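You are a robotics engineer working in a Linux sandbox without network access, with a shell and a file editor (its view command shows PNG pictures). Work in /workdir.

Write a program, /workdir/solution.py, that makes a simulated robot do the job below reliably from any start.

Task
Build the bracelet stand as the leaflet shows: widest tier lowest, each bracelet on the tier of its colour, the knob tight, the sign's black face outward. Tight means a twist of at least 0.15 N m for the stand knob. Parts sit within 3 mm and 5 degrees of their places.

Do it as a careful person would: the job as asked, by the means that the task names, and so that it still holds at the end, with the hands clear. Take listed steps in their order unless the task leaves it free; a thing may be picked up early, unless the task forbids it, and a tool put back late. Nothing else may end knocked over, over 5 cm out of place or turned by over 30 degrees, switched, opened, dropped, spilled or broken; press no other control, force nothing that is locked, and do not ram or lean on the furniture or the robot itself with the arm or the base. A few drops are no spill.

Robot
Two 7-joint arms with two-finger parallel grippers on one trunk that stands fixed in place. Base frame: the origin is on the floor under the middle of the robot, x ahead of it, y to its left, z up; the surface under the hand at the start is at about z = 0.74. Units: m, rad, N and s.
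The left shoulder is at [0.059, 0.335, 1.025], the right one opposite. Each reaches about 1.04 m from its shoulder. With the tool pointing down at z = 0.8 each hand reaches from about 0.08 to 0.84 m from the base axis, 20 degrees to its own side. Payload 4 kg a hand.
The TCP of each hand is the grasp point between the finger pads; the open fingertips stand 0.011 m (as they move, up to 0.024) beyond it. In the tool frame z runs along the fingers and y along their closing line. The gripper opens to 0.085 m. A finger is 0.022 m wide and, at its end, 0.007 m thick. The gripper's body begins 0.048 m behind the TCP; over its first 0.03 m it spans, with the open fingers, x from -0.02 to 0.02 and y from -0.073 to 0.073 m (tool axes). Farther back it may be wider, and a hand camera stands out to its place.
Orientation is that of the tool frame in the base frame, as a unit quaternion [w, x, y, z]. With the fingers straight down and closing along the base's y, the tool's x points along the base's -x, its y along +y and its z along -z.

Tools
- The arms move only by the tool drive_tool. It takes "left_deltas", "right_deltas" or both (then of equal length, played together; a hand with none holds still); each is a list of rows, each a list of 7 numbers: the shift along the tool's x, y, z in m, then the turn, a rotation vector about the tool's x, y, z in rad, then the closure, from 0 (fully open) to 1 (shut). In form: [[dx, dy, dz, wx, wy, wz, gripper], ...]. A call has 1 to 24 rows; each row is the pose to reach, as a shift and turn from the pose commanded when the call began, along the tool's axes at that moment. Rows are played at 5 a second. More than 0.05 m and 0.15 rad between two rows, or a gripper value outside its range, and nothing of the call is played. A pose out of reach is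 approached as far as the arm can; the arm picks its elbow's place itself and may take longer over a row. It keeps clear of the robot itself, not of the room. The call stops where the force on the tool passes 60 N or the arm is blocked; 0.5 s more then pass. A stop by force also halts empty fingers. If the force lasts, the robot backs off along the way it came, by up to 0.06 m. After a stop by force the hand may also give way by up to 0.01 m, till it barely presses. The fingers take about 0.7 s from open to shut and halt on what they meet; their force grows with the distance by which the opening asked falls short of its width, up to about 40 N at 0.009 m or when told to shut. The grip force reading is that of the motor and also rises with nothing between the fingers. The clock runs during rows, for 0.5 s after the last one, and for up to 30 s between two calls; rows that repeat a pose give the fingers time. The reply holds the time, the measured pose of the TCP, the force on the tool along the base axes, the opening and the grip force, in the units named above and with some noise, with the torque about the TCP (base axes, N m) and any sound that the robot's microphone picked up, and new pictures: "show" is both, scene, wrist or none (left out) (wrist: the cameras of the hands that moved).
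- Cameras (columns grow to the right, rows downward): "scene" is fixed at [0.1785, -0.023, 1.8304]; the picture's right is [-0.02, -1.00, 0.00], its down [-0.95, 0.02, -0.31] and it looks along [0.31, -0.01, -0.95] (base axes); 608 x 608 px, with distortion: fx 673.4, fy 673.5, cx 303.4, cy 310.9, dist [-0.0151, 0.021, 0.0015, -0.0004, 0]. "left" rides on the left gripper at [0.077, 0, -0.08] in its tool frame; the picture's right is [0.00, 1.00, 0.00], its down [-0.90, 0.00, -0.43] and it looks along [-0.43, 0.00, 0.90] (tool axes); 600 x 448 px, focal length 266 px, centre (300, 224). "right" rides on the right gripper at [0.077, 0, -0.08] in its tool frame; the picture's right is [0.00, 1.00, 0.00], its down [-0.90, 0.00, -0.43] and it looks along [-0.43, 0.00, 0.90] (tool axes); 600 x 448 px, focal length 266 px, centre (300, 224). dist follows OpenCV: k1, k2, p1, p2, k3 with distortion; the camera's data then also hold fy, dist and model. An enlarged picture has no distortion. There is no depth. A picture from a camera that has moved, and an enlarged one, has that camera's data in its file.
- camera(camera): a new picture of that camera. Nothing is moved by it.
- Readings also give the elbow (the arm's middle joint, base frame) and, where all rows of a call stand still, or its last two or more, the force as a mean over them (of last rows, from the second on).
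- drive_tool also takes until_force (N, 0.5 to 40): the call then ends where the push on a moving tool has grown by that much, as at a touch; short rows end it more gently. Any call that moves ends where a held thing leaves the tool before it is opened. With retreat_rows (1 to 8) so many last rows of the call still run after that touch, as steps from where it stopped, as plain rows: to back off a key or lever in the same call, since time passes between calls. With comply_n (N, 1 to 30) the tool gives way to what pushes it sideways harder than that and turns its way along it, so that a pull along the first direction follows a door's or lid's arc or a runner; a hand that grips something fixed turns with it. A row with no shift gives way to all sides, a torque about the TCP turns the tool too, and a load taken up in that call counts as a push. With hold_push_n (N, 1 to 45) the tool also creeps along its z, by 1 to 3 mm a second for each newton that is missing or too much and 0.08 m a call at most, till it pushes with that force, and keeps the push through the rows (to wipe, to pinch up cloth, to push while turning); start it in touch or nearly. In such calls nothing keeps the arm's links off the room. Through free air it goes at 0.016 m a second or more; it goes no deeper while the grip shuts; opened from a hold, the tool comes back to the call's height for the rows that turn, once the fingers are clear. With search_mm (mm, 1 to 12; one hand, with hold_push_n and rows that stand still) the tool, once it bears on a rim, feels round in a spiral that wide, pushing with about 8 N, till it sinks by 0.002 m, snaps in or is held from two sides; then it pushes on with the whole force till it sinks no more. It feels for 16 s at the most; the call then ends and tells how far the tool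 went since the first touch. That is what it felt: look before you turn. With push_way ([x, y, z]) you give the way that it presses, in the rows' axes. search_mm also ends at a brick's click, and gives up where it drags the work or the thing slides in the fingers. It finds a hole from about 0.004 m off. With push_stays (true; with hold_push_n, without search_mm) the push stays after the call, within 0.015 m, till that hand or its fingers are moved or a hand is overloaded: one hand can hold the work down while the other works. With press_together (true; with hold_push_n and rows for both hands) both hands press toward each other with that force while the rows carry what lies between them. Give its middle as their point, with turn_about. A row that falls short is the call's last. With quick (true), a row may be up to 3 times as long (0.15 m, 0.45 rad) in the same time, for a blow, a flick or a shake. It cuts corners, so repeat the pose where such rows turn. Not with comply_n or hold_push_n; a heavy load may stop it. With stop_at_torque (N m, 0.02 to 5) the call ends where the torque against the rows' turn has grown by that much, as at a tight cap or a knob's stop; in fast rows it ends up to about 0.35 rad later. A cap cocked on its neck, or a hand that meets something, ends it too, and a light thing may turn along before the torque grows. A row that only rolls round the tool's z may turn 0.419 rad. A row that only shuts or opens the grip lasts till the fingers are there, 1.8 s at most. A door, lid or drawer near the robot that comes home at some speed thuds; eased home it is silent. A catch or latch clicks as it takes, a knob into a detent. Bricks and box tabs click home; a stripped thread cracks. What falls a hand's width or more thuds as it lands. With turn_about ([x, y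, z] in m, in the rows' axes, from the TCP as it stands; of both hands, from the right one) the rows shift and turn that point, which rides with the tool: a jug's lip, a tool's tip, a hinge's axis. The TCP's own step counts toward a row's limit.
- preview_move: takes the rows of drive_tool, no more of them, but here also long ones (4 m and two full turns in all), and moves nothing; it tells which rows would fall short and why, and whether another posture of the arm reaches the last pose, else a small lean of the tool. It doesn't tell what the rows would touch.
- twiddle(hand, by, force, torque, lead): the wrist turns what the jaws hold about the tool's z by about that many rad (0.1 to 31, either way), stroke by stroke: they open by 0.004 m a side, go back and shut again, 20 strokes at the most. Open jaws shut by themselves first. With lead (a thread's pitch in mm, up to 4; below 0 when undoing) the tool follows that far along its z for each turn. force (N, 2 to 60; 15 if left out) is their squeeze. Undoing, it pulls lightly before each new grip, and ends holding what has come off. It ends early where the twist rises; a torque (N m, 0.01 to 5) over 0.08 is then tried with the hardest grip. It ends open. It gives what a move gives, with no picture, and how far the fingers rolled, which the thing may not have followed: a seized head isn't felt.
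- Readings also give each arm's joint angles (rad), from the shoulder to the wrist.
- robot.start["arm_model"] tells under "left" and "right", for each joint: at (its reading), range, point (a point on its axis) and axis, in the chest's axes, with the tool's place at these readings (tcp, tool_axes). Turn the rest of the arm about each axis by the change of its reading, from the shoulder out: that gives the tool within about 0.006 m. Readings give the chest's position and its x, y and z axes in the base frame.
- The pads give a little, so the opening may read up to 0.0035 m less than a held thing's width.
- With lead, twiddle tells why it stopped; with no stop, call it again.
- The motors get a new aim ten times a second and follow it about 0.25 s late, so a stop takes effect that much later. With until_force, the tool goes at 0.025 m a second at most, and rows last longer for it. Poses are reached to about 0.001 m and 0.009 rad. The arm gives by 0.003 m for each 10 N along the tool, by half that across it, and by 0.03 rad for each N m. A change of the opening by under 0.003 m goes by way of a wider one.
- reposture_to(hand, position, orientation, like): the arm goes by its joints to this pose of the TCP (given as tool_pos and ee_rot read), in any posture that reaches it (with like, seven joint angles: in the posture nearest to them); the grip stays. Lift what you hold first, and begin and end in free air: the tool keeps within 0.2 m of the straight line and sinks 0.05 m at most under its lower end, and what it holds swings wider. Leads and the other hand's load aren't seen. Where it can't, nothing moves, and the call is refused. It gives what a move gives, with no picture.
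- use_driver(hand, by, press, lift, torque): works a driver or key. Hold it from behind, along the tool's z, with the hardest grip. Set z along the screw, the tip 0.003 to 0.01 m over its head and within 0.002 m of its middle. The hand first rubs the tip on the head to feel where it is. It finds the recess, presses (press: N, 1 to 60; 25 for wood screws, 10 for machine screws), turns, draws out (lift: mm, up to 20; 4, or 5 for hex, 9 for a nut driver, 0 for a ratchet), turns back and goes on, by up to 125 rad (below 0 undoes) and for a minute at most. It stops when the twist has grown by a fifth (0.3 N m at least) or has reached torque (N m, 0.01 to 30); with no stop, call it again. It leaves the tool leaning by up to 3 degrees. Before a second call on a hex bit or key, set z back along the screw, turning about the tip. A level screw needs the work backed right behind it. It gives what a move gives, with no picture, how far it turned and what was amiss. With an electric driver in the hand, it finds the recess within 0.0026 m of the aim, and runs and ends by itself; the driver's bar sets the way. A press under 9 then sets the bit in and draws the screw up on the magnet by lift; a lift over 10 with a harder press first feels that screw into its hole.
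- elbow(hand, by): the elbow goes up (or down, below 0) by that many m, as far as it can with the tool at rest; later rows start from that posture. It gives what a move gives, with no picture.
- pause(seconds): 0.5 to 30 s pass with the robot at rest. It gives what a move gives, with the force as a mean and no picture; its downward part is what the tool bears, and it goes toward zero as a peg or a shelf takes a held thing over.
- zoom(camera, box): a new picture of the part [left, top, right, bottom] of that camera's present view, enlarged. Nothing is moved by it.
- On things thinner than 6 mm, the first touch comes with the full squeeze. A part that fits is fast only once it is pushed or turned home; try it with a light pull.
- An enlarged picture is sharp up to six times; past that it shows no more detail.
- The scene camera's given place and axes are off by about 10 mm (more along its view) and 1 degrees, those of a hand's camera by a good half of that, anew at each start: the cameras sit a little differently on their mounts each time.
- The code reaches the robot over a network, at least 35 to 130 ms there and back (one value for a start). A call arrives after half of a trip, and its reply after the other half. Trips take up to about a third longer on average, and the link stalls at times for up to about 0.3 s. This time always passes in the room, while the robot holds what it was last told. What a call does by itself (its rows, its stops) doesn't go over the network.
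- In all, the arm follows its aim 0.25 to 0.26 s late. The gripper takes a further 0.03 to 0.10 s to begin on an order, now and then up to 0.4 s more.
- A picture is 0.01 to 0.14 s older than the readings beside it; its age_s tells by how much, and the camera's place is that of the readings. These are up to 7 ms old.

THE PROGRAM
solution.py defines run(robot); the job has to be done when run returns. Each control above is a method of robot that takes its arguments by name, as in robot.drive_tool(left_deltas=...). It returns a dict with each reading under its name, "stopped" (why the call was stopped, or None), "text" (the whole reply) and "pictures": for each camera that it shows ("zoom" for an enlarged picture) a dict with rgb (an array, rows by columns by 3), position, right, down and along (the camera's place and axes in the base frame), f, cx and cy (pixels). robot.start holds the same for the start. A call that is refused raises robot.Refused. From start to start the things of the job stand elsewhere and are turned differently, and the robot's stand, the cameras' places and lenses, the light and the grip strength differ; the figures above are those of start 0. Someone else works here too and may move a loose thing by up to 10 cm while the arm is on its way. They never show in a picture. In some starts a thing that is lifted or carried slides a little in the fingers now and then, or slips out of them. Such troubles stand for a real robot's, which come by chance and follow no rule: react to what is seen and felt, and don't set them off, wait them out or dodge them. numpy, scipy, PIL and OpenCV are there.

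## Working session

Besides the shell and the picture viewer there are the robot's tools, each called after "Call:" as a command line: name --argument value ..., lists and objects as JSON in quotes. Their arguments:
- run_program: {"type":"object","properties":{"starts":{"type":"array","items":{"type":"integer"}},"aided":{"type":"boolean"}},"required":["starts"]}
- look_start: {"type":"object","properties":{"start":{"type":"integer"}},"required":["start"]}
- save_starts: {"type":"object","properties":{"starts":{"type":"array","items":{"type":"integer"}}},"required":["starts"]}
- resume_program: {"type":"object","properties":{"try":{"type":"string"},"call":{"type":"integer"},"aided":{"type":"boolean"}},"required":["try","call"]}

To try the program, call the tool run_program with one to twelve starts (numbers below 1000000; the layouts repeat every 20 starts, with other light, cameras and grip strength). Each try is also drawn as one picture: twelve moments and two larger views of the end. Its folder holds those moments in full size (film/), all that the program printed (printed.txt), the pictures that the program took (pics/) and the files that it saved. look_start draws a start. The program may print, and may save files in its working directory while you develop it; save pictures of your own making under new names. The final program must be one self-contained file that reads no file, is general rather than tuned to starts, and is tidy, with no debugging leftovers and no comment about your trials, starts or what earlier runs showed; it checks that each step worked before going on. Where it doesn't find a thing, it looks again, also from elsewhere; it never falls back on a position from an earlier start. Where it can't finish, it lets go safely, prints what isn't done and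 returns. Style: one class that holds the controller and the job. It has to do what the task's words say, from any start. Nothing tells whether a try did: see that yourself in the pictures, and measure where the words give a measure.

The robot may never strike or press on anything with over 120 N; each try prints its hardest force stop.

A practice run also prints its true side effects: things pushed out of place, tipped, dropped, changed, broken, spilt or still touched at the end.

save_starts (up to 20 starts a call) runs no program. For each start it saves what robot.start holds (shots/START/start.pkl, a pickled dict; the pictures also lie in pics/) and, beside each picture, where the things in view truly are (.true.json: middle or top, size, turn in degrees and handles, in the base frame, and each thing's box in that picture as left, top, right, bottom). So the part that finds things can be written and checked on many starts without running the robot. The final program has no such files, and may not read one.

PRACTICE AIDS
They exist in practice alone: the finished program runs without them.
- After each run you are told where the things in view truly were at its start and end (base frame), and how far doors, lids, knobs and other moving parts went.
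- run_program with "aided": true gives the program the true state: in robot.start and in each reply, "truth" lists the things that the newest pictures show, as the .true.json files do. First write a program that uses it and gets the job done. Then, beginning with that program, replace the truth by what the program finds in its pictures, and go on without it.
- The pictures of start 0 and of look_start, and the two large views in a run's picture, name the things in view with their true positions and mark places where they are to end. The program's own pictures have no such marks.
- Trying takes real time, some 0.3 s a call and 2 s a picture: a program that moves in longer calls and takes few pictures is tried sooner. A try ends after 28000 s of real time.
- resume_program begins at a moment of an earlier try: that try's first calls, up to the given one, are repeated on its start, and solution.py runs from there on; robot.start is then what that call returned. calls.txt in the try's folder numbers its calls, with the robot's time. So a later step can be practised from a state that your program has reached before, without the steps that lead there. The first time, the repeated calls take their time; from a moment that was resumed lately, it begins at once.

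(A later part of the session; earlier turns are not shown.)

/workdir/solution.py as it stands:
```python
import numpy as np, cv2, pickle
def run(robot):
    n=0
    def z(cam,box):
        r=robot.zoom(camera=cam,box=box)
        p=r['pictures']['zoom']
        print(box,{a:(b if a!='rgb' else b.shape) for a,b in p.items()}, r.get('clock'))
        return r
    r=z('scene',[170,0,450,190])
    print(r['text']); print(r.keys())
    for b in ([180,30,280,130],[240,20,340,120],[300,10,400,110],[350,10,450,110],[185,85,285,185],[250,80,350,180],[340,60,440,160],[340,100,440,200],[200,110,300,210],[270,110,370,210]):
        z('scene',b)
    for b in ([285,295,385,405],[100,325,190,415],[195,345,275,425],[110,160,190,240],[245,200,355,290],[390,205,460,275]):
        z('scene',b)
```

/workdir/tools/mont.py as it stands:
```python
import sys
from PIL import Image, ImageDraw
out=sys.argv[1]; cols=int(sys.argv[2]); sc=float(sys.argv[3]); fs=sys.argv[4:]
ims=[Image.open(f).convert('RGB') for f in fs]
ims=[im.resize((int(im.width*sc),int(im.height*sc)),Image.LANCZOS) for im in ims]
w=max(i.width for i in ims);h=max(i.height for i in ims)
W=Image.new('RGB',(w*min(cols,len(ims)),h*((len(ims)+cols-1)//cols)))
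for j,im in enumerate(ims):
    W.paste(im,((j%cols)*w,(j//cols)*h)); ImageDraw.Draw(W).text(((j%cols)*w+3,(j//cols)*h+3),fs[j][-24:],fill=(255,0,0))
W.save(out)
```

View /tmp/a.png

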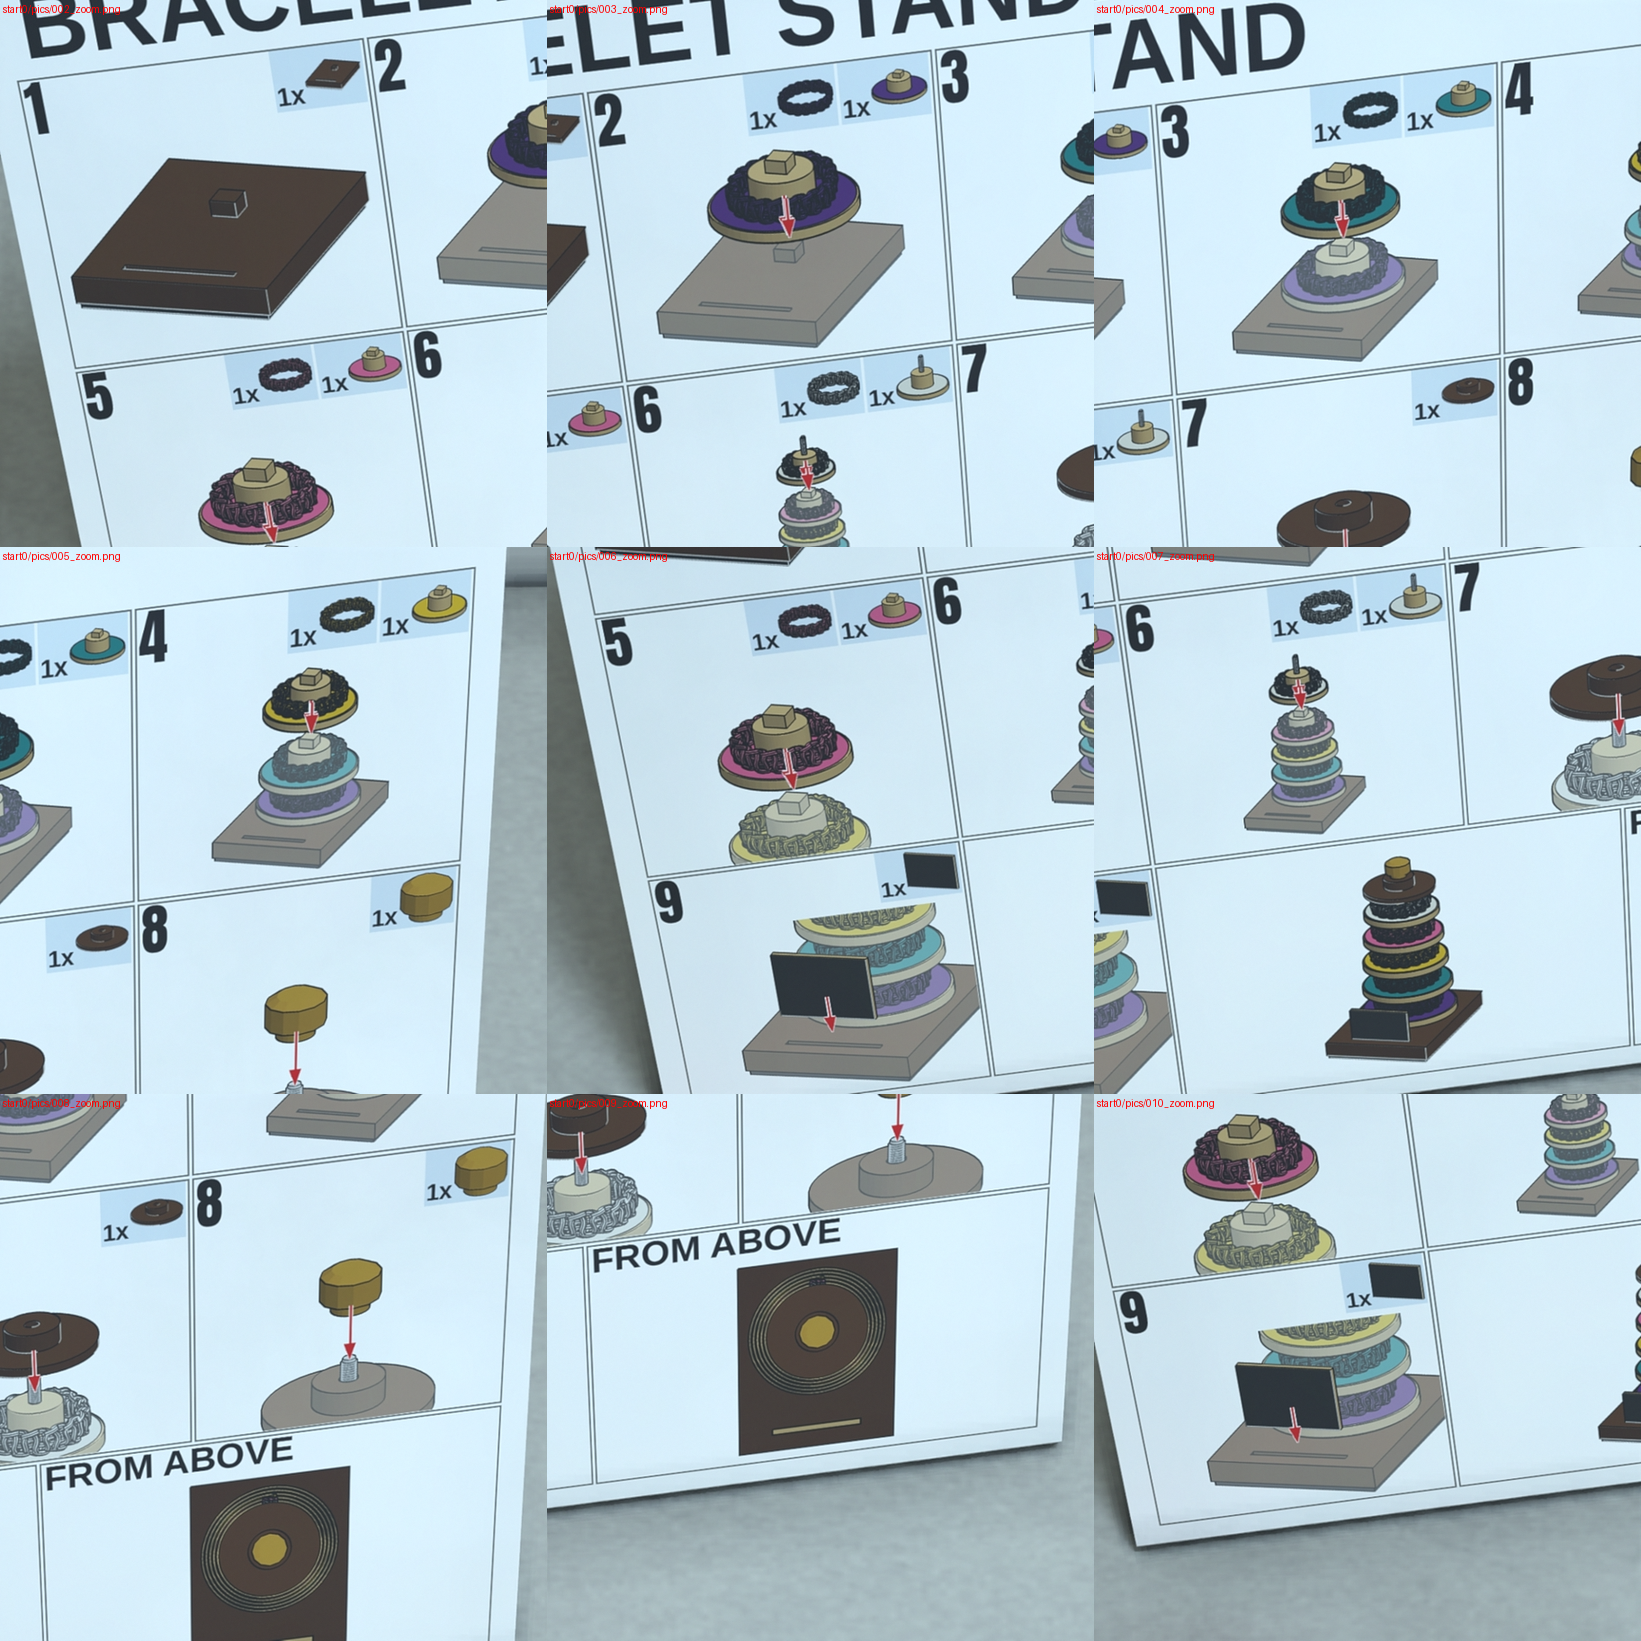

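View /tmp/b.png

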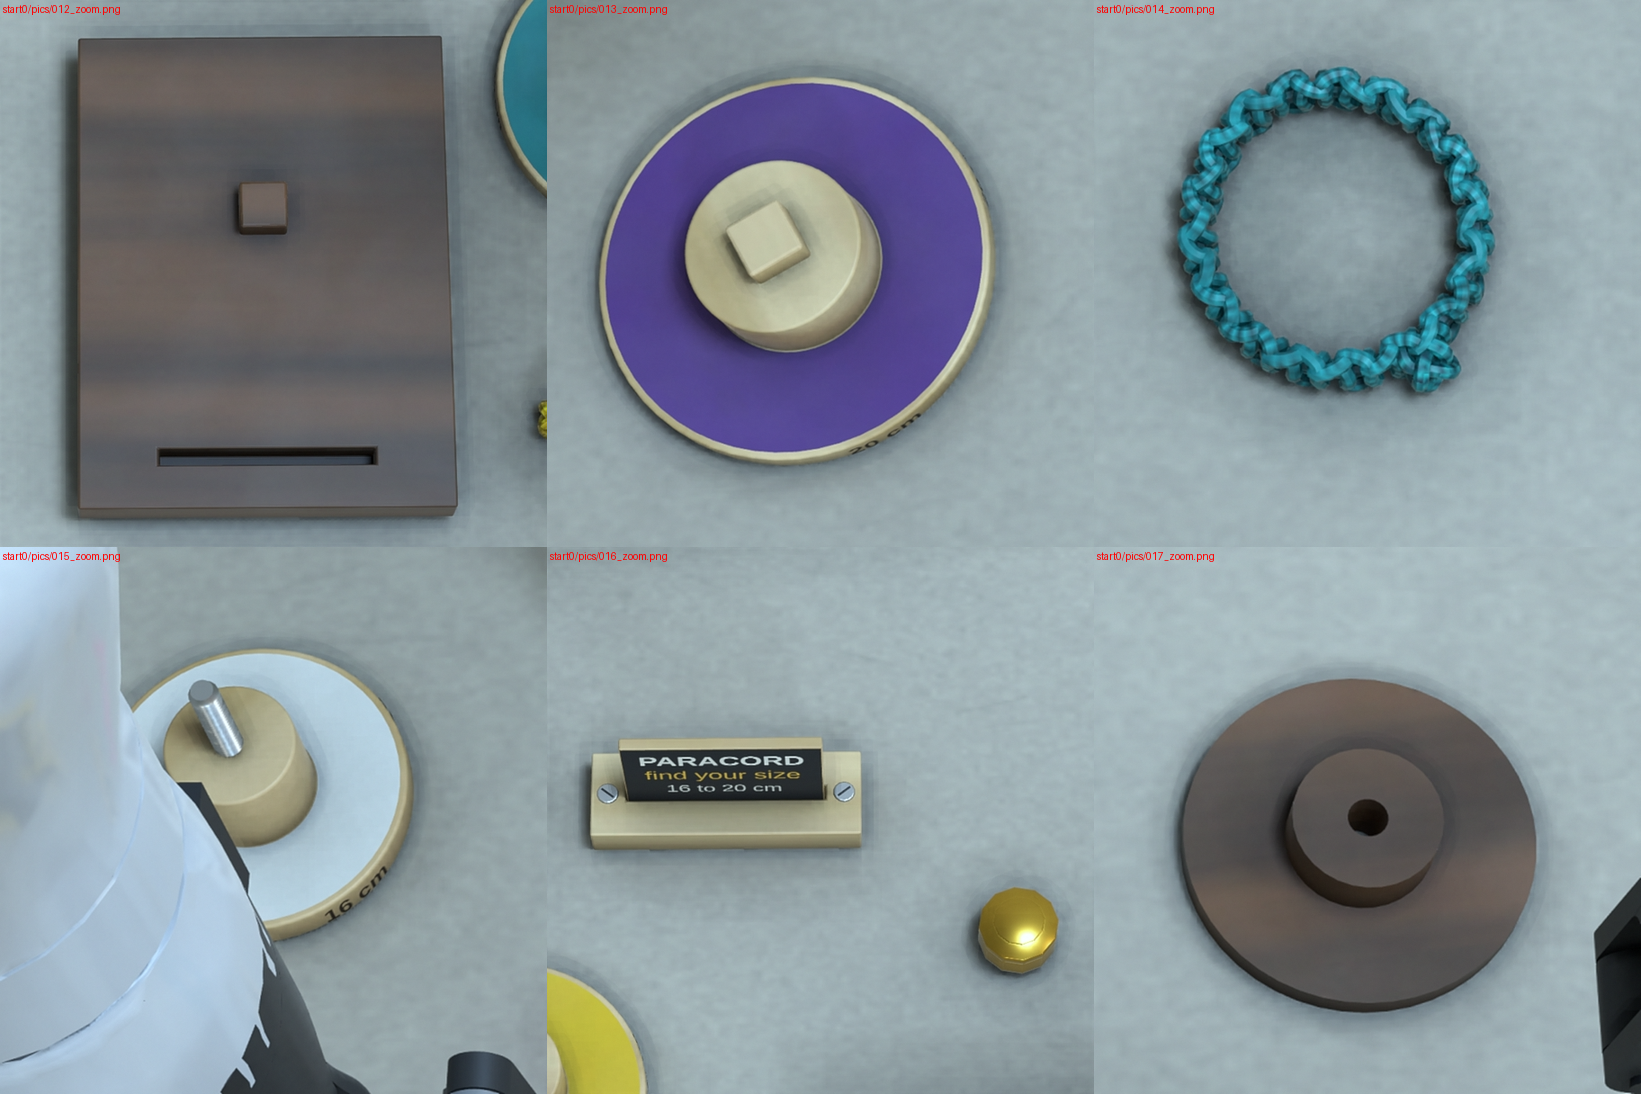

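```bash
cd /workdir; python3 - <<'E'
import json,numpy as np,pickle
names=['stand base','purple tier','teal tier','yellow tier','pink tier','white tier','purple sample bracelet','teal sample bracelet','yellow sample bracelet','pink sample bracelet','white sample bracelet','top disc','stand knob','size sign','bracelet stand leaflet']
allT=[]
for i in range(20):
    T={}
    for c in ('scene','left','right'):
        for t in json.load(open(f'shots/{i}/pics/000_{c}.true.json'))['things']: T[t['name']]=t
    allT.append(T)
    s=pickle.load(open(f'shots/{i}/start.pkl','rb'))
    p=s['pictures']['scene']
    print(i,'base',T['stand base']['centre'],T['stand base']['yaw'],'sign',T['size sign']['centre'],T['size sign']['yaw'],'leaf',T.get('bracelet stand leaflet',{}).get('centre'),T.get('bracelet stand leaflet',{}).get('yaw'),'cam',p['position'],p['f'],p['rgb'].shape, s['pictures']['left']['f'],s['pictures']['left']['rgb'].shape, [n for n in names[:-1] if n not in T])
for n in names:
    c=np.array([T[n]['centre'] for T in allT if n in T]); print(n,c.min(0),c.max(0),set(tuple(T[n]['size']) for T in allT if n in T), set(T[n]['tilt'] for T in allT if n in T))
print(set(n for T in allT for n in T)-set(names))
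E
python3 tools/mont.py /tmp/a.png 5 0.62 $(for i in 6 7 8 9 10 11 12 13 14 15 16 17 18 19; do echo shots/$i/pics/000_scene.png; done)
```

```text
0 base [0.456, -0.063, 0.757] -90.0 sign [0.658, 0.025, 0.77] -90.0 leaf None None cam [ 0.1785 -0.023   1.8304] 673.4 (608, 608, 3) 266.3 (448, 600, 3) []
1 base [0.454, 0.007, 0.757] -93.0 sign [0.608, 0.075, 0.77] -90.0 leaf [0.818, -0.062, 0.873] -95.0 cam [0.0632 0.0414 1.749 ] 607.2 (608, 608, 3) 266.3 (448, 600, 3) []
2 base [0.435, 0.057, 0.757] -96.0 sign [0.558, 0.125, 0.77] -90.0 leaf [0.789, 0.11, 0.873] -80.0 cam [0.0897 0.048  1.7698] 589.5 (608, 608, 3) 266.3 (448, 600, 3) []
3 base [0.53, -0.089, 0.757] -96.0 sign [0.658, -0.025, 0.77] -90.0 leaf None None cam [0.1284 0.0482 1.8141] 689.5 (608, 608, 3) 266.3 (448, 600, 3) []
4 base [0.413, -0.097, 0.757] 90.0 sign [0.558, -0.025, 0.77] -90.0 leaf None None cam [0.1268 0.1148 1.7445] 588.8 (608, 608, 3) 266.3 (448, 600, 3) []
5 base [0.494, -0.05, 0.757] -90.0 sign [0.658, 0.025, 0.77] -90.0 leaf [0.887, -0.09, 0.873] -101.0 cam [0.1725 0.0702 1.7078] 581.4 (608, 608, 3) 266.3 (448, 600, 3) []
6 base [0.318, 0.046, 0.757] 94.0 sign [0.558, 0.125, 0.77] -90.0 leaf [0.782, 0.143, 0.873] -85.0 cam [ 0.0719 -0.072   1.7873] 555.6 (608, 608, 3) 266.3 (448, 600, 3) []
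7 base [0.394, -0.1, 0.757] -90.0 sign [0.558, -0.025, 0.77] -90.0 leaf None None cam [ 0.2178 -0.071   1.7967] 569.8 (608, 608, 3) 266.3 (448, 600, 3) []
8 base [0.444, -0.05, 0.757] -90.0 sign [0.608, 0.025, 0.77] -90.0 leaf None None cam [0.1616 0.0138 1.7788] 648.4 (608, 608, 3) 266.3 (448, 600, 3) []
9 base [0.394, -0.15, 0.757] -90.0 sign [0.558, -0.075, 0.77] -90.0 leaf [0.731, -0.16, 0.873] -88.0 cam [0.1453 0.0755 1.8074] 629.6 (608, 608, 3) 266.3 (448, 600, 3) []
10 base [0.494, 0.0, 0.757] -90.0 sign [0.658, 0.075, 0.77] -90.0 leaf [0.871, 0.001, 0.873] -92.0 cam [ 0.2539 -0.0542  1.8   ] 560.6 (608, 608, 3) 266.3 (448, 600, 3) []
11 base [0.399, -0.109, 0.757] -93.0 sign [0.558, -0.025, 0.77] -90.0 leaf None None cam [ 0.2529 -0.1182  1.8233] 606.6 (608, 608, 3) 266.3 (448, 600, 3) []
12 base [0.36, -0.106, 0.757] -87.0 sign [0.558, -0.025, 0.77] -90.0 leaf [0.783, -0.096, 0.873] -100.0 cam [ 0.1576 -0.2756  1.7841] 524.6 (608, 608, 3) 266.3 (448, 600, 3) []
13 base [0.41, 0.001, 0.757] -98.0 sign [0.558, 0.075, 0.77] -90.0 leaf [0.774, 0.108, 0.873] -86.0 cam [ 0.1386 -0.0249  1.8451] 592.4 (608, 608, 3) 266.3 (448, 600, 3) []
14 base [0.508, -0.1, 0.757] -94.0 sign [0.658, -0.025, 0.77] -90.0 leaf None None cam [ 0.2208 -0.0295  1.8057] 622.5 (608, 608, 3) 266.3 (448, 600, 3) []
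15 base [0.485, -0.051, 0.757] -92.0 sign [0.608, 0.025, 0.77] -90.0 leaf None None cam [ 0.2682 -0.0581  1.8608] 639.8 (608, 608, 3) 266.3 (448, 600, 3) []
16 base [0.431, 0.041, 0.757] -90.0 sign [0.558, 0.125, 0.77] -90.0 leaf [0.78, -0.035, 0.873] -92.0 cam [0.0678 0.0929 1.8738] 639.2 (608, 608, 3) 266.3 (448, 600, 3) []
17 base [0.513, -0.051, 0.757] -84.0 sign [0.658, 0.025, 0.77] -90.0 leaf None None cam [ 0.2182 -0.0368  1.814 ] 561.6 (608, 608, 3) 266.3 (448, 600, 3) []
18 base [0.402, -0.052, 0.757] -90.0 sign [0.558, 0.025, 0.77] -90.0 leaf [0.784, 0.012, 0.873] -92.0 cam [0.1024 0.135  1.7693] 619.8 (608, 608, 3) 266.3 (448, 600, 3) []
19 base [0.557, 0.057, 0.757] -86.0 sign [0.708, 0.125, 0.77] -90.0 leaf None None cam [0.2782 0.1881 1.7985] 504.4 (608, 608, 3) 266.3 (448, 600, 3) []
stand base [ 0.318 -0.15   0.757] [0.557 0.057 0.757] {(0.124, 0.162, 0.034)} {0}
purple tier [0.273 0.102 0.761] [0.493 0.372 0.761] {(0.107, 0.107, 0.043)} {0}
teal tier [ 0.402 -0.304  0.761] [ 0.581 -0.082  0.761] {(0.101, 0.101, 0.043)} {0}
yellow tier [0.366 0.005 0.761] [0.722 0.274 0.761] {(0.095, 0.095, 0.043)} {0}
pink tier [ 0.225 -0.475  0.761] [ 0.453 -0.196  0.761] {(0.089, 0.089, 0.043)} {0}
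white tier [0.546 0.134 0.771] [0.82  0.37  0.771] {(0.083, 0.083, 0.062)} {0}
purple sample bracelet [ 0.396 -0.521  0.749] [ 0.591 -0.222  0.749] {(0.093, 0.084, 0.022)} {0}
teal sample bracelet [ 0.225 -0.127  0.749] [0.43  0.208 0.749] {(0.089, 0.079, 0.022)} {0}
yellow sample bracelet [ 0.226 -0.325  0.749] [0.424 0.007 0.749] {(0.087, 0.081, 0.021)} {0}
pink sample bracelet [0.309 0.031 0.749] [0.677 0.381 0.749] {(0.083, 0.077, 0.021)} {0}
white sample bracelet [ 0.52  -0.474  0.749] [ 0.808 -0.226  0.749] {(0.079, 0.072, 0.022)} {0}
top disc [ 0.556 -0.321  0.749] [0.722 0.013 0.749] {(0.08, 0.078, 0.018)} {0}
stand knob [ 0.272 -0.282  0.75 ] [0.708 0.213 0.75 ] {(0.028, 0.028, 0.021)} {0}
size sign [ 0.558 -0.075  0.77 ] [0.708 0.125 0.77 ] {(0.07, 0.005, 0.052)} {0}
bracelet stand leaflet [ 0.731 -0.16   0.873] [0.887 0.143 0.873] {(0.42, 0.193, 0.265)} {0}
{'thumb nut', 'red buckle socket'}
```

View /tmp/a.png

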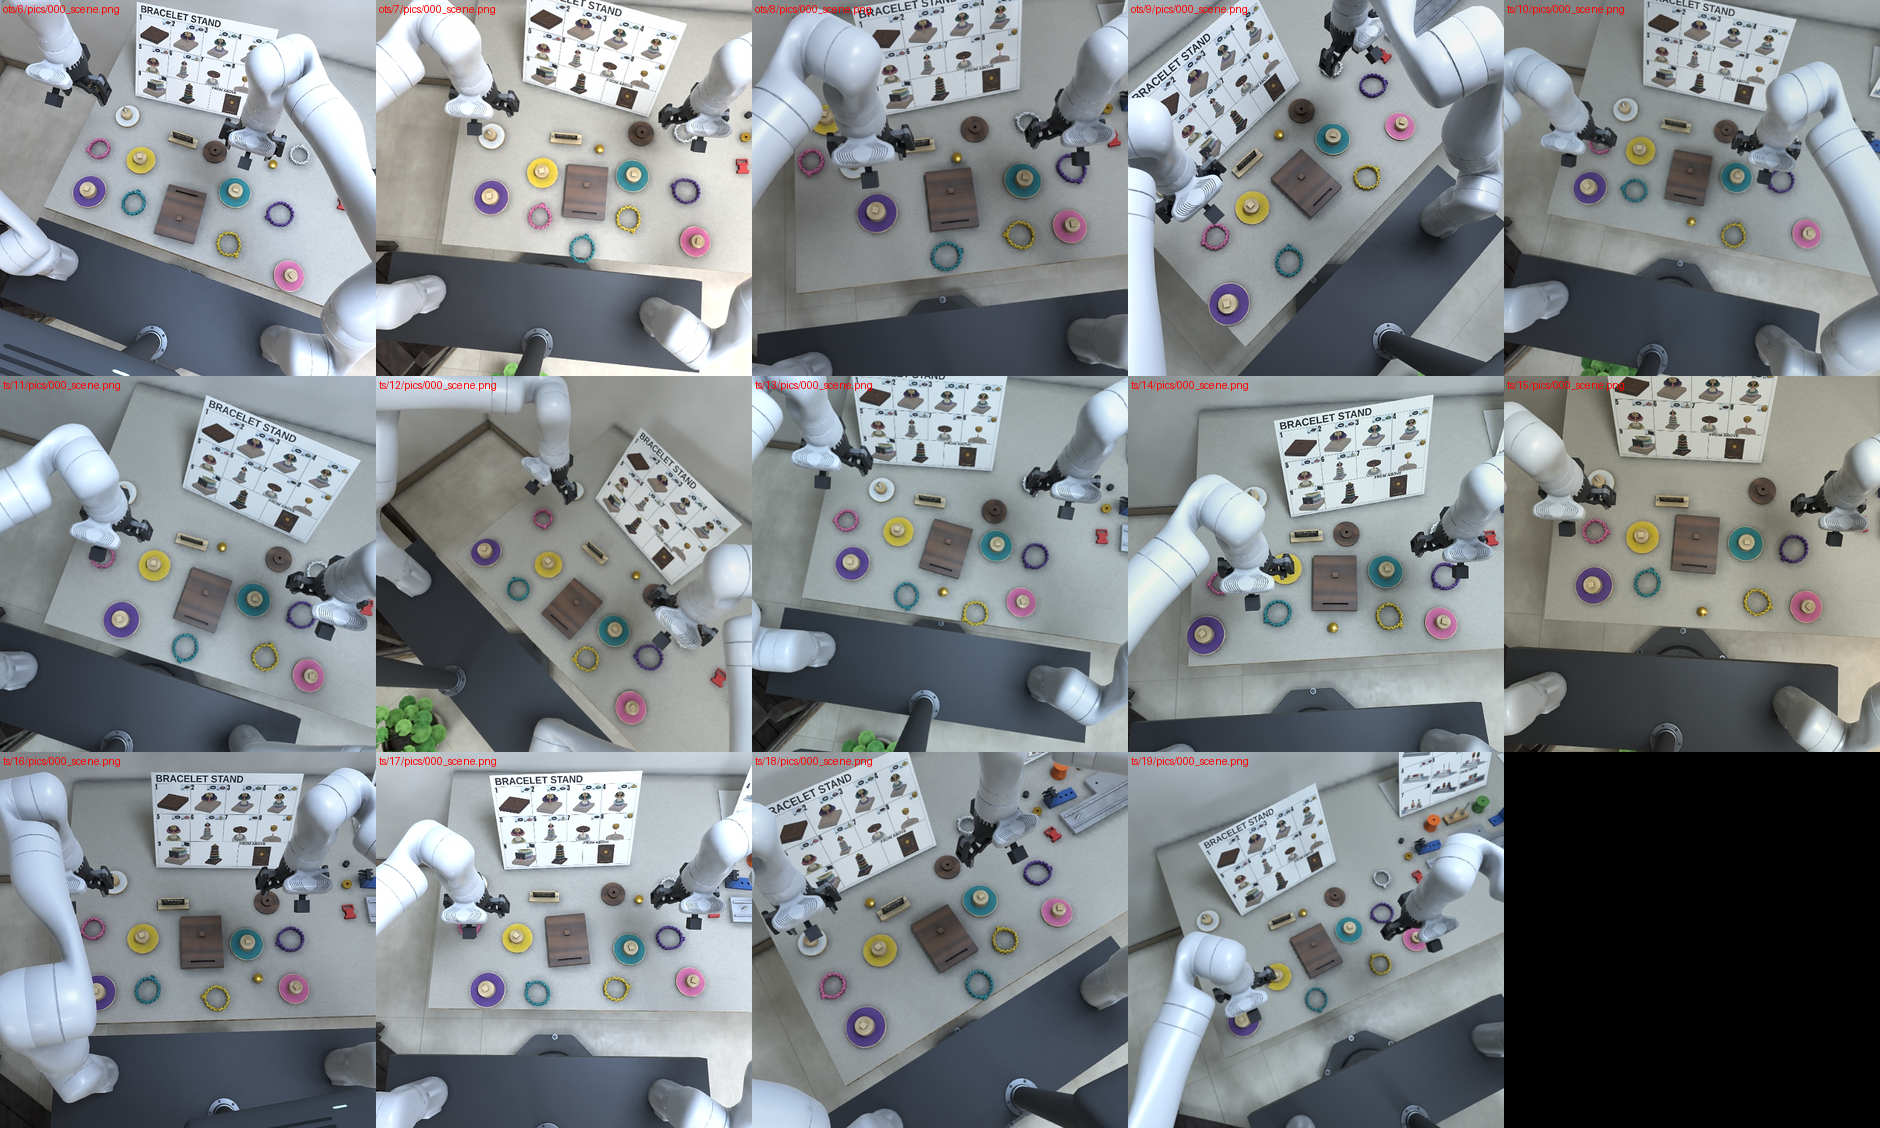

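```bash
cd /workdir
cat > tools/explib.py <<'E'
import numpy as np, cv2, pickle
from scipy.spatial.transform import Rotation as Rot
def Rz(a): return Rot.from_rotvec([0,0,a]).as_matrix()
def Ry(a): return Rot.from_rotvec([0,a,0]).as_matrix()
def Rx(a): return Rot.from_rotvec([a,0,0]).as_matrix()
DOWN=np.diag([-1.,1,-1])
def att(yaw,tilt=0,roll=0): return Rz(np.radians(yaw))@Rx(np.radians(roll))@Ry(-np.radians(tilt))@DOWN
class X:
    def __init__(s,robot):
        s.r=robot; s.st=dict(robot.start); s.g={'left':0.,'right':0.}; s.log=[]; s.n=0; s.truth={}
        s.take(robot.start,'start')
    def take(s,r,tag=''):
        for k,v in r.items():
            if k!='pictures': s.st[k]=v
        for t in (r.get('truth') or []) if isinstance(r.get('truth'),list) else (r.get('truth') or {}).get('things',[]): s.truth[t['name']]=t
        s.log.append(dict(tag=tag,st={k:v for k,v in s.st.items() if k not in('arm_model',)},pics=r.get('pictures',{})))
        return r
    def pose(s,h):
        q=s.st[h+'_ee_rot']; return np.array(s.st[h+'_tool_pos']),Rot.from_quat([q[1],q[2],q[3],q[0]]).as_matrix()
    def move(s,h,p,R=None,g=None,step=0.04,turn=0.12,hold=1,**kw):
        if g is not None: s.g[h]=g
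        while True:
            p0,R0=s.pose(h)
            if R is None: R=R0
            d=R0.T@(np.array(p)-p0); w=Rot.from_matrix(R0.T@R).as_rotvec()
            n=int(max(1,np.ceil(np.linalg.norm(d)/step),np.ceil(np.linalg.norm(w)/turn)))
            rows=[[*(d*i/n),*(w*i/n),s.g[h]] for i in range(1,n+1)]+[[*d,*w,s.g[h]]]*hold
            r=s.take(s.r.drive_tool(**{h+'_deltas':[[float(x) for x in q] for q in rows[:24]]},**kw),'move')
            if len(rows)<=24 or r['stopped']: break
        p1,R1=s.pose(h)
        print('move',h,np.round(p,4),'err mm',np.round((p1-p)*1e3,1),'deg',np.round(np.degrees(Rot.from_matrix(R1@R.T).as_rotvec()),2),'F',s.st[h+'_force'],'w',s.st[h+'_grip_width'],'q',s.st[h+'_joint angles'],'t',s.st['clock'],r['stopped'])
        return r
    def pic(s,c,tag=''):
        s.n+=1; return s.take(s.r.camera(camera=c),'pic '+c+' '+tag)['pictures'][c]
    def zoomat(s,c,pic,P,rad,tag=''):
        d=np.array(P)-pic['position']; z=d@pic['along']; u=pic['cx']+pic['f']*(d@pic['right'])/z; v=pic['cy']+pic['f']*(d@pic['down'])/z; r=pic['f']*rad/z
        H,W=pic['rgb'].shape[:2]
        box=[max(0,u-r*W/H),max(0,v-r),min(W,u+r*W/H),min(H,v+r)]
        s.n+=1; return s.take(s.r.zoom(camera=c,box=[int(round(b)) for b in box]),'zoom '+c+' '+tag)['pictures']['zoom']
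    def aim(s,h,P,R,dist):
        cam=np.array([0.077,0,-0.08]); al=np.array([-0.431,0,0.902])
        return s.move(h,np.array(P)-R@(cam+al*dist),R)
    def save(s): pickle.dump(s.log,open('log.pkl','wb'))
E
cat > /tmp/e.py <<'E'
def run(robot):
    x=X(robot); print(type(robot.start['truth']), str(robot.start['truth'])[:200])
    r=x.move('right',[0.35,-0.5,1.1]); print(r['text'], list(r.keys()))
    x.move('left',[0.35,0.5,1.1]); x.pic('scene')
    P=np.array([0.548,0.1,0.76])
    for yaw,tilt,roll,d in [(0,0,0,0.35),(0,0,0,0.2),(0,-25,0,0.22),(0,25,0,0.2),(45,0,0,0.22),(90,0,0,0.22),(90,-20,0,0.25),(135,0,0,0.25),(45,0,-20,0.25),(0,0,20,0.25),(-20,0,0,0.25)]:
        x.aim('left',P,att(yaw,tilt,roll),d)
        p=x.pic('left'); x.zoomat('left',p,P,0.06)
    print(robot.preview_move(left_deltas=[[0,0,0,0,0,1.5,0],[0,0,0,0,0,3,0]]))
    print(robot.preview_move(left_deltas=[[0,0,0,0,0,-1.5,0],[-0.5,0,0,0,0,-3,0]]))
    x.save()
E
cat tools/explib.py /tmp/e.py > solution.py
```

```text
(no output)
```

Call:
run_program --starts '[0]' --aided true

```text
start 0: the program ran to its end; ended at 33 s after 38 calls; force stops 0; side effects: none; picture: runs/004_start0/film.png
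truly, at the start (base frame, m): stand base middle [0.456, -0.063, 0.757], turned -90.0 degrees; purple tier middle [0.427, 0.258, 0.761], turned -149.0 degrees; purple sample bracelet middle [0.59, -0.344, 0.749], turned 104.0 degrees; teal tier middle [0.523, -0.196, 0.761], turned -87.0 degrees; teal sample bracelet middle [0.409, 0.106, 0.749], turned -145.0 degrees; yellow tier middle [0.548, 0.1, 0.761], turned -74.0 degrees; yellow sample bracelet middle [0.399, -0.197, 0.749], turned 77.0 degrees; pink tier middle [0.392, -0.352, 0.761], turned -80.0 degrees; pink sample bracelet middle [0.677, 0.139, 0.749], turned -132.0 degrees; white tier middle [0.75, 0.271, 0.771], turned 135.0 degrees; white sample bracelet middle [0.808, -0.344, 0.749], turned 17.0 degrees; top disc middle [0.654, -0.228, 0.749], turned 97.0 degrees; size sign middle [0.658, 0.025, 0.77], turned -90.0 degrees; stand knob middle [0.606, -0.078, 0.75], turned 65.0 degrees; red buckle socket middle [0.621, -0.523, 0.746], turned -175.0 degrees
truly, at the end (base frame, m): stand base middle [0.456, -0.063, 0.757], turned -90.0 degrees; purple tier middle [0.427, 0.258, 0.761], turned -149.0 degrees; purple sample bracelet middle [0.59, -0.344, 0.749], turned 104.0 degrees; teal tier middle [0.523, -0.196, 0.761], turned -87.0 degrees; teal sample bracelet middle [0.409, 0.106, 0.749], turned -145.0 degrees; yellow tier middle [0.574, 0.157, 0.761], turned -76.0 degrees; yellow sample bracelet middle [0.399, -0.197, 0.749], turned 77.0 degrees; pink tier middle [0.392, -0.352, 0.761], turned -80.0 degrees; pink sample bracelet middle [0.677, 0.139, 0.749], turned -132.0 degrees; white tier middle [0.75, 0.271, 0.771], turned 135.0 degrees; white sample bracelet middle [0.808, -0.344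, 0.749], turned 17.0 degrees; top disc middle [0.654, -0.228, 0.749], turned 97.0 degrees; size sign middle [0.658, 0.025, 0.77], turned -90.0 degrees; stand knob middle [0.606, -0.078, 0.75], turned 65.0 degrees; bracelet stand leaflet middle [0.879, -0.035, 0.873], turned -82.0 degrees; red buckle socket middle [0.621, -0.523, 0.746], turned -175.0 degrees
oint 4 at its end (1 is at the shoulder); short by 0.296 m and 0.89 rad; no clear posture reaches the last pose from here)', 'truth': [{'name': 'stand base', 'centre': [0.456, -0.063, 0.757], 'size': [0.124, 0.162, 0.034], 'yaw': -90.0, 'tilt': 0, 'foot_top_z': [0.74, 0.774]}, {'name': 'purple tier', 'centre': [0.427, 0.258, 0.761], 'size': [0.107, 0.107, 0.043], 'yaw': -149.0, 'tilt': 0, 'foot_top_z': [0.74, 0.783]}, {'name': 'purple sample bracelet', 'centre': [0.59, -0.344, 0.749], 'size': [0.093, 0.084, 0.022], 'yaw': 104.0, 'tilt': 0, 'foot_top_z': [0.738, 0.76]}, {'name': 'teal tier', 'centre': [0.523, -0.196, 0.761], 'size': [0.101, 0.101, 0.043], 'yaw': -87.0, 'tilt': 0, 'foot_top_z': [0.74, 0.783]}, {'name': 'teal sample bracelet', 'centre': [0.409, 0.106, 0.749], 'size': [0.089, 0.079, 0.022], 'yaw': -145.0, 'tilt': 0, 'foot_top_z': [0.738, 0.76]}, {'name': 'yellow tier', 'centre': [0.574, 0.157, 0.761], 'size': [0.095, 0.095, 0.043], 'yaw': -76.0, 'tilt': 0, 'foot_top_z': [0.74, 0.783]}, {'name': 'yellow sample bracelet', 'centre': [0.399, -0.197, 0.749], 'size': [0.087, 0.081, 0.021], 'yaw': 77.0, 'tilt': 0, 'foot_top_z': [0.738, 0.76]}, {'name': 'pink tier', 'centre': [0.392, -0.352, 0.761], 'size': [0.089, 0.089, 0.043], 'yaw': -80.0, 'tilt': 0, 'foot_top_z': [0.74, 0.783]}, {'name': 'pink sample bracelet', 'centre': [0.677, 0.139, 0.749], 'size': [0.083, 0.077, 0.021], 'yaw': -132.0, 'tilt': 0, 'foot_top_z':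 [0.738, 0.76]}, {'name': 'white tier', 'centre': [0.75, 0.271, 0.771], 'size': [0.083, 0.083, 0.062], 'yaw': 135.0, 'tilt': 0, 'foot_top_z': [0.74, 0.802]}, {'name': 'white sample bracelet', 'centre': [0.808, -0.344, 0.749], 'size': [0.079, 0.072, 0.022], 'yaw': 17.0, 'tilt': 0, 'foot_top_z': [0.738, 0.76]}, {'name': 'top disc', 'centre': [0.654, -0.228, 0.749], 'size': [0.08, 0.078, 0.018], 'yaw': 97.0, 'tilt': 0, 'foot_top_z': [0.74, 0.758]}, {'name': 'size sign', 'centre': [0.658, 0.025, 0.77], 'size': [0.07, 0.005, 0.052], 'yaw': -90.0, 'tilt': 0, 'foot_top_z': [0.744, 0.796]}, {'name': 'stand knob', 'centre': [0.606, -0.078, 0.75], 'size': [0.028, 0.028, 0.021], 'yaw': 65.0, 'tilt': 0, 'foot_top_z': [0.74, 0.761]}, {'name': 'bracelet stand leaflet', 'centre': [0.879, -0.035, 0.873], 'size': [0.42, 0.193, 0.265], 'yaw': -82.0, 'tilt': 0, 'foot_top_z': [0.74, 1.005]}, {'name': 'red buckle socket', 'centre': [0.621, -0.523, 0.746], 'size': [0.013, 0.034, 0.046], 'yaw': -175.0, 'tilt': 90, 'foot_top_z': [0.74, 0.753]}], 'pictures': {}}
```

```bash
cd /workdir; D=$(ls -d runs/* | tail -1); ls $D; cut -c1-330 $D/printed.txt
```

```text
calls.txt
film
film.png
log.pkl
pics
printed.txt
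solution.py
<class 'list'> [{'name': 'stand base', 'centre': [0.456, -0.063, 0.757], 'size': [0.124, 0.162, 0.034], 'yaw': -90.0, 'tilt': 0, 'foot_top_z': [0.74, 0.774]}, {'name': 'purple tier', 'centre': [0.427, 0.258, 0.761],
move right [ 0.35 -0.5   1.1 ] err mm [-3.  -0.5  0.6] deg [0.11 0.   0.11] F [-0.4, 0.3, -0.9] w 0.0854 q [-1.571, 0.656, -1.85, 1.606, 0.632, 1.71, 2.897] t 2.2 None
clock: 2.2
left_tool_pos: [0.5068, 0.1954, 0.9947]
left_ee_rot: [0.0, 0.0, 1.0, 0.0]
left_force: [0.5, -0.9, 0.7]
left_ft_torque: [0.0, -0.02, 0.02]
left_grip_width: 0.0849
left_gripper_force: 0.1
left_joint angles: [-0.232, 0.559, -0.857, 1.473, 0.428, 1.306, 2.477]
left_elbow: [0.2708, 0.3907, 1.3814]
right_tool_pos: [0.347, -0.5005, 1.1006]
right_ee_rot: [0.001, -0.001, 1.0, 0.001]
right_force: [-0.4, 0.3, -0.9]
right_ft_torque: [-0.04, -0.04, 0.02]
right_grip_width: 0.0854
right_gripper_force: 0.2
right_joint angles: [-1.571, 0.656, -1.85, 1.606, 0.632, 1.71, 2.897]
right_elbow: [0.0473, -0.5818, 1.3643]
right joints allow a turn about the tool's z of: [6.283, -0.524]
chest position: [-0.0001, 0.0001, 1.0247]
chest axes: [[1.0, -0.0001, 0.0], [0.0001, 1.0, 0.0], [0.0, 0.0, 1.0]] ['stopped', 'text', 'clock', 'left_tool_pos', 'left_ee_rot', 'left_force', 'left_ft_torque', 'left_grip_width', 'left_gripper_force', 'left_joint angles', 'left_elbow', 'right_tool_pos', 'right_ee_rot', 'right_force', 'right_ft_torque', 'right_grip_width', 'r
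move left [0.35 0.5  1.1 ] err mm [-1.5  2.1  1. ] deg [0. 0. 0.] F [-0.3, 0.0, -0.7] w 0.0849 q [-1.627, 0.52, -1.71, 1.597, 0.515, 1.616, 3.061] t 5.1 None
move left [0.4742 0.1    0.9957] err mm [ 3.5 -0.9  1.3] deg [0. 0. 0.] F [-0.2, 0.5, 0.4] w 0.0849 q [-0.115, 0.7, -1.148, 1.426, 0.635, 1.419, 2.107] t 8.9 None
move left [0.5388 0.1    0.8604] err mm [-2.5  0.2 -2.1] deg [0.   0.11 0.  ] F [-0.4, -0.2, -0.7] w 0.0849 q [-0.061, 0.941, -1.005, 1.454, 0.82, 1.203, 2.086] t 10.6 None
move left [0.5819 0.1    0.8749] err mm [ 1.7 -1.9 -0.9] deg [-0.2  -0.18  0.16] F [0.1, 0.0, 0.5] w 0.0849 q [0.145, 1.26, -0.97, 0.56, 0.649, 1.895, 2.501] t 13.2 None
move left [0.4972 0.1    0.8471] err mm [-1.5  0.6  0.8] deg [ 0.27  0.18 -0.17] F [0.3, 0.3, 0.8] w 0.0849 q [0.18, 0.627, -0.66, 2.018, 1.292, 0.663, 1.375] t 15.9 None
move left [0.5354 0.0874 0.8784] err mm [ 1.   0.9 -1.6] deg [0.11 0.04 0.18] F [-0.4, 0.2, -0.3] w 0.0849 q [0.063, 0.822, -0.757, 1.412, 0.586, 1.141, 1.447] t 18.4 None
move left [0.548  0.0822 0.8784] err mm [-1.1 -1.7  1.7] deg [-0.24 -0.08 -0.16] F [-0.5, -0.1, -0.4] w 0.0849 q [0.169, 0.782, -0.56, 1.367, 0.428, 1.11, 0.787] t 20.7 None
move left [0.548  0.1209 0.9072] err mm [1.1 0.1 1.4] deg [ 0.04  0.08 -0.01] F [-0.1, 0.1, 0.1] w 0.0849 q [-0.246, 0.744, -0.785, 1.532, 0.218, 0.915, 1.093] t 22.2 None
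move left [0.5697 0.0783 0.9055] err mm [-0.   0.3 -0.8] deg [ 0.26  0.02 -0.03] F [0.1, -0.5, 0.3] w 0.0849 q [0.279, 0.761, -0.349, 1.241, 0.262, 1.187, 0.148] t 24.8 None
move left [0.4911 0.1134 0.8967] err mm [-1.2 -0.  -1.8] deg [-0.23 -0.26  0.16] F [0.5, -0.4, 0.6] w 0.0849 q [-0.222, 0.553, -0.846, 1.958, 0.634, 0.52, 1.367] t 28.5 None
move left [0.5173 0.0502 0.8967] err mm [0.3 0.3 1.6] deg [ 0.04  0.27 -0.19] F [0.0, -0.6, -0.4] w 0.0849 q [0.363, 0.956, -0.782, 1.122, 0.799, 1.606, 2.042] t 31.2 None
move left [0.5191 0.1105 0.9055] err mm [0.6 1.5 0.3] deg [ 0.07 -0.25 -0.04] F [0.7, 0.7, -0.4] w 0.0849 q [-0.112, 0.852, -1.063, 1.478, 0.764, 1.262, 2.452] t 33.1 None
{'stopped': None, 'text': 'left hand would fall short: row 1, 2 (row 1: joint 6, 7 at its end (1 is at the shoulder); short by 0.002 m and 0.506 rad; another posture of the arm reaches the last pose)', 'left hand would fall short': 'row 1, 2 (row 1: joint 6, 7 at its end (1 is at the shoulder); short by 0.002 m and 0.506 rad; an
{'stopped': None, 'text': 'left hand would fall short: row 2 (row 2: joint 4 at its end (1 is at the shoulder); short by 0.296 m and 0.89 rad; no clear posture reaches the last pose from here)', 'left hand would fall short': 'row 2 (row 2: joint 4 at its end (1 is at the shoulder); short by 0.296 m and 0.89 rad; no clear posture
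```

```bash
cd /workdir; D=runs/004_start0; python3 - <<'E'
import pickle,numpy as np
from scipy.spatial.transform import Rotation as Rot
L=pickle.load(open('/workdir/runs/004_start0/log.pkl','rb'))
for e in L:
    if e['tag'].startswith('pic left'):
        st=e['st'];p=e['pics']['left'];q=st['left_ee_rot'];R=Rot.from_quat([*q[1:],q[0]]).as_matrix()
        C=np.array([p['right'],p['down'],p['along']]).T
        y=[t for t in st['truth'] if t['name']=='yellow tier']
        print(st['clock'],np.round(R.T@(p['position']-st['left_tool_pos'])*1e3,1),np.round((R.T@C)[:,2],4),np.round((R.T@C)[:,0],4),p['age_s'],y[0]['centre'] if y else None)
print([k for k in st if 'turn' in k])
E
python3 tools/mont.py /tmp/a.png 4 0.75 $(ls $D/pics/*_left.png | tail -11) $(ls $D/pics/*scene.png | tail -1)
```

```text
8.9 [ 76.3  -0.7 -79.9] [-4.307e-01 -9.000e-04  9.025e-01] [9.0e-04 1.0e+00 1.5e-03] 0.024 [0.548, 0.1, 0.761]
10.6 [ 76.6  -0.7 -79.9] [-4.321e-01 -6.000e-04  9.018e-01] [5.e-04 1.e+00 9.e-04] 0.052 [0.568, 0.145, 0.762]
13.2 [ 76.8  -0.8 -79.8] [-4.316e-01 -4.000e-04  9.020e-01] [-6.e-04  1.e+00  1.e-04] 0.052 [0.574, 0.157, 0.761]
15.9 [ 76.6  -1.  -80. ] [-0.431  -0.0011  0.9023] [9.0e-04 1.0e+00 1.6e-03] 0.048 [0.574, 0.157, 0.761]
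18.4 [ 76.5  -1.2 -80. ] [-4.284e-01 -9.000e-04  9.036e-01] [-7.e-04  1.e+00  6.e-04] 0.021 [0.574, 0.157, 0.761]
20.7 [ 77.8  -0.5 -79.9] [-4.289e-01 -4.000e-04  9.033e-01] [5.e-04 1.e+00 7.e-04] 0.038 [0.574, 0.157, 0.761]
22.2 [ 78.1  -0.2 -79.6] [-4.279e-01 -2.000e-04  9.038e-01] [-1.7e-03  1.0e+00 -6.0e-04] 0.046 [0.574, 0.157, 0.761]
24.8 [ 77.6   0.4 -79.9] [-4.286e-01  2.000e-04  9.035e-01] [ 1.e-04  1.e+00 -1.e-04] 0.029 [0.574, 0.157, 0.761]
28.5 [ 77.   -0.7 -79.8] [-0.4298 -0.001   0.9029] [7.0e-04 1.0e+00 1.4e-03] 0.044 [0.574, 0.157, 0.761]
31.2 [ 76.5  -0.8 -79.9] [-0.431  -0.002   0.9023] [7.0e-04 1.0e+00 2.7e-03] 0.027 [0.574, 0.157, 0.761]
33.1 [ 76.3  -0.6 -80. ] [-0.4309 -0.0024  0.9023] [-6.000e-04  9.999e-01  2.300e-03] 0.022 [0.574, 0.157, 0.761]
["right joints allow a turn about the tool's z of", "left joints allow a turn about the tool's z of"]
```

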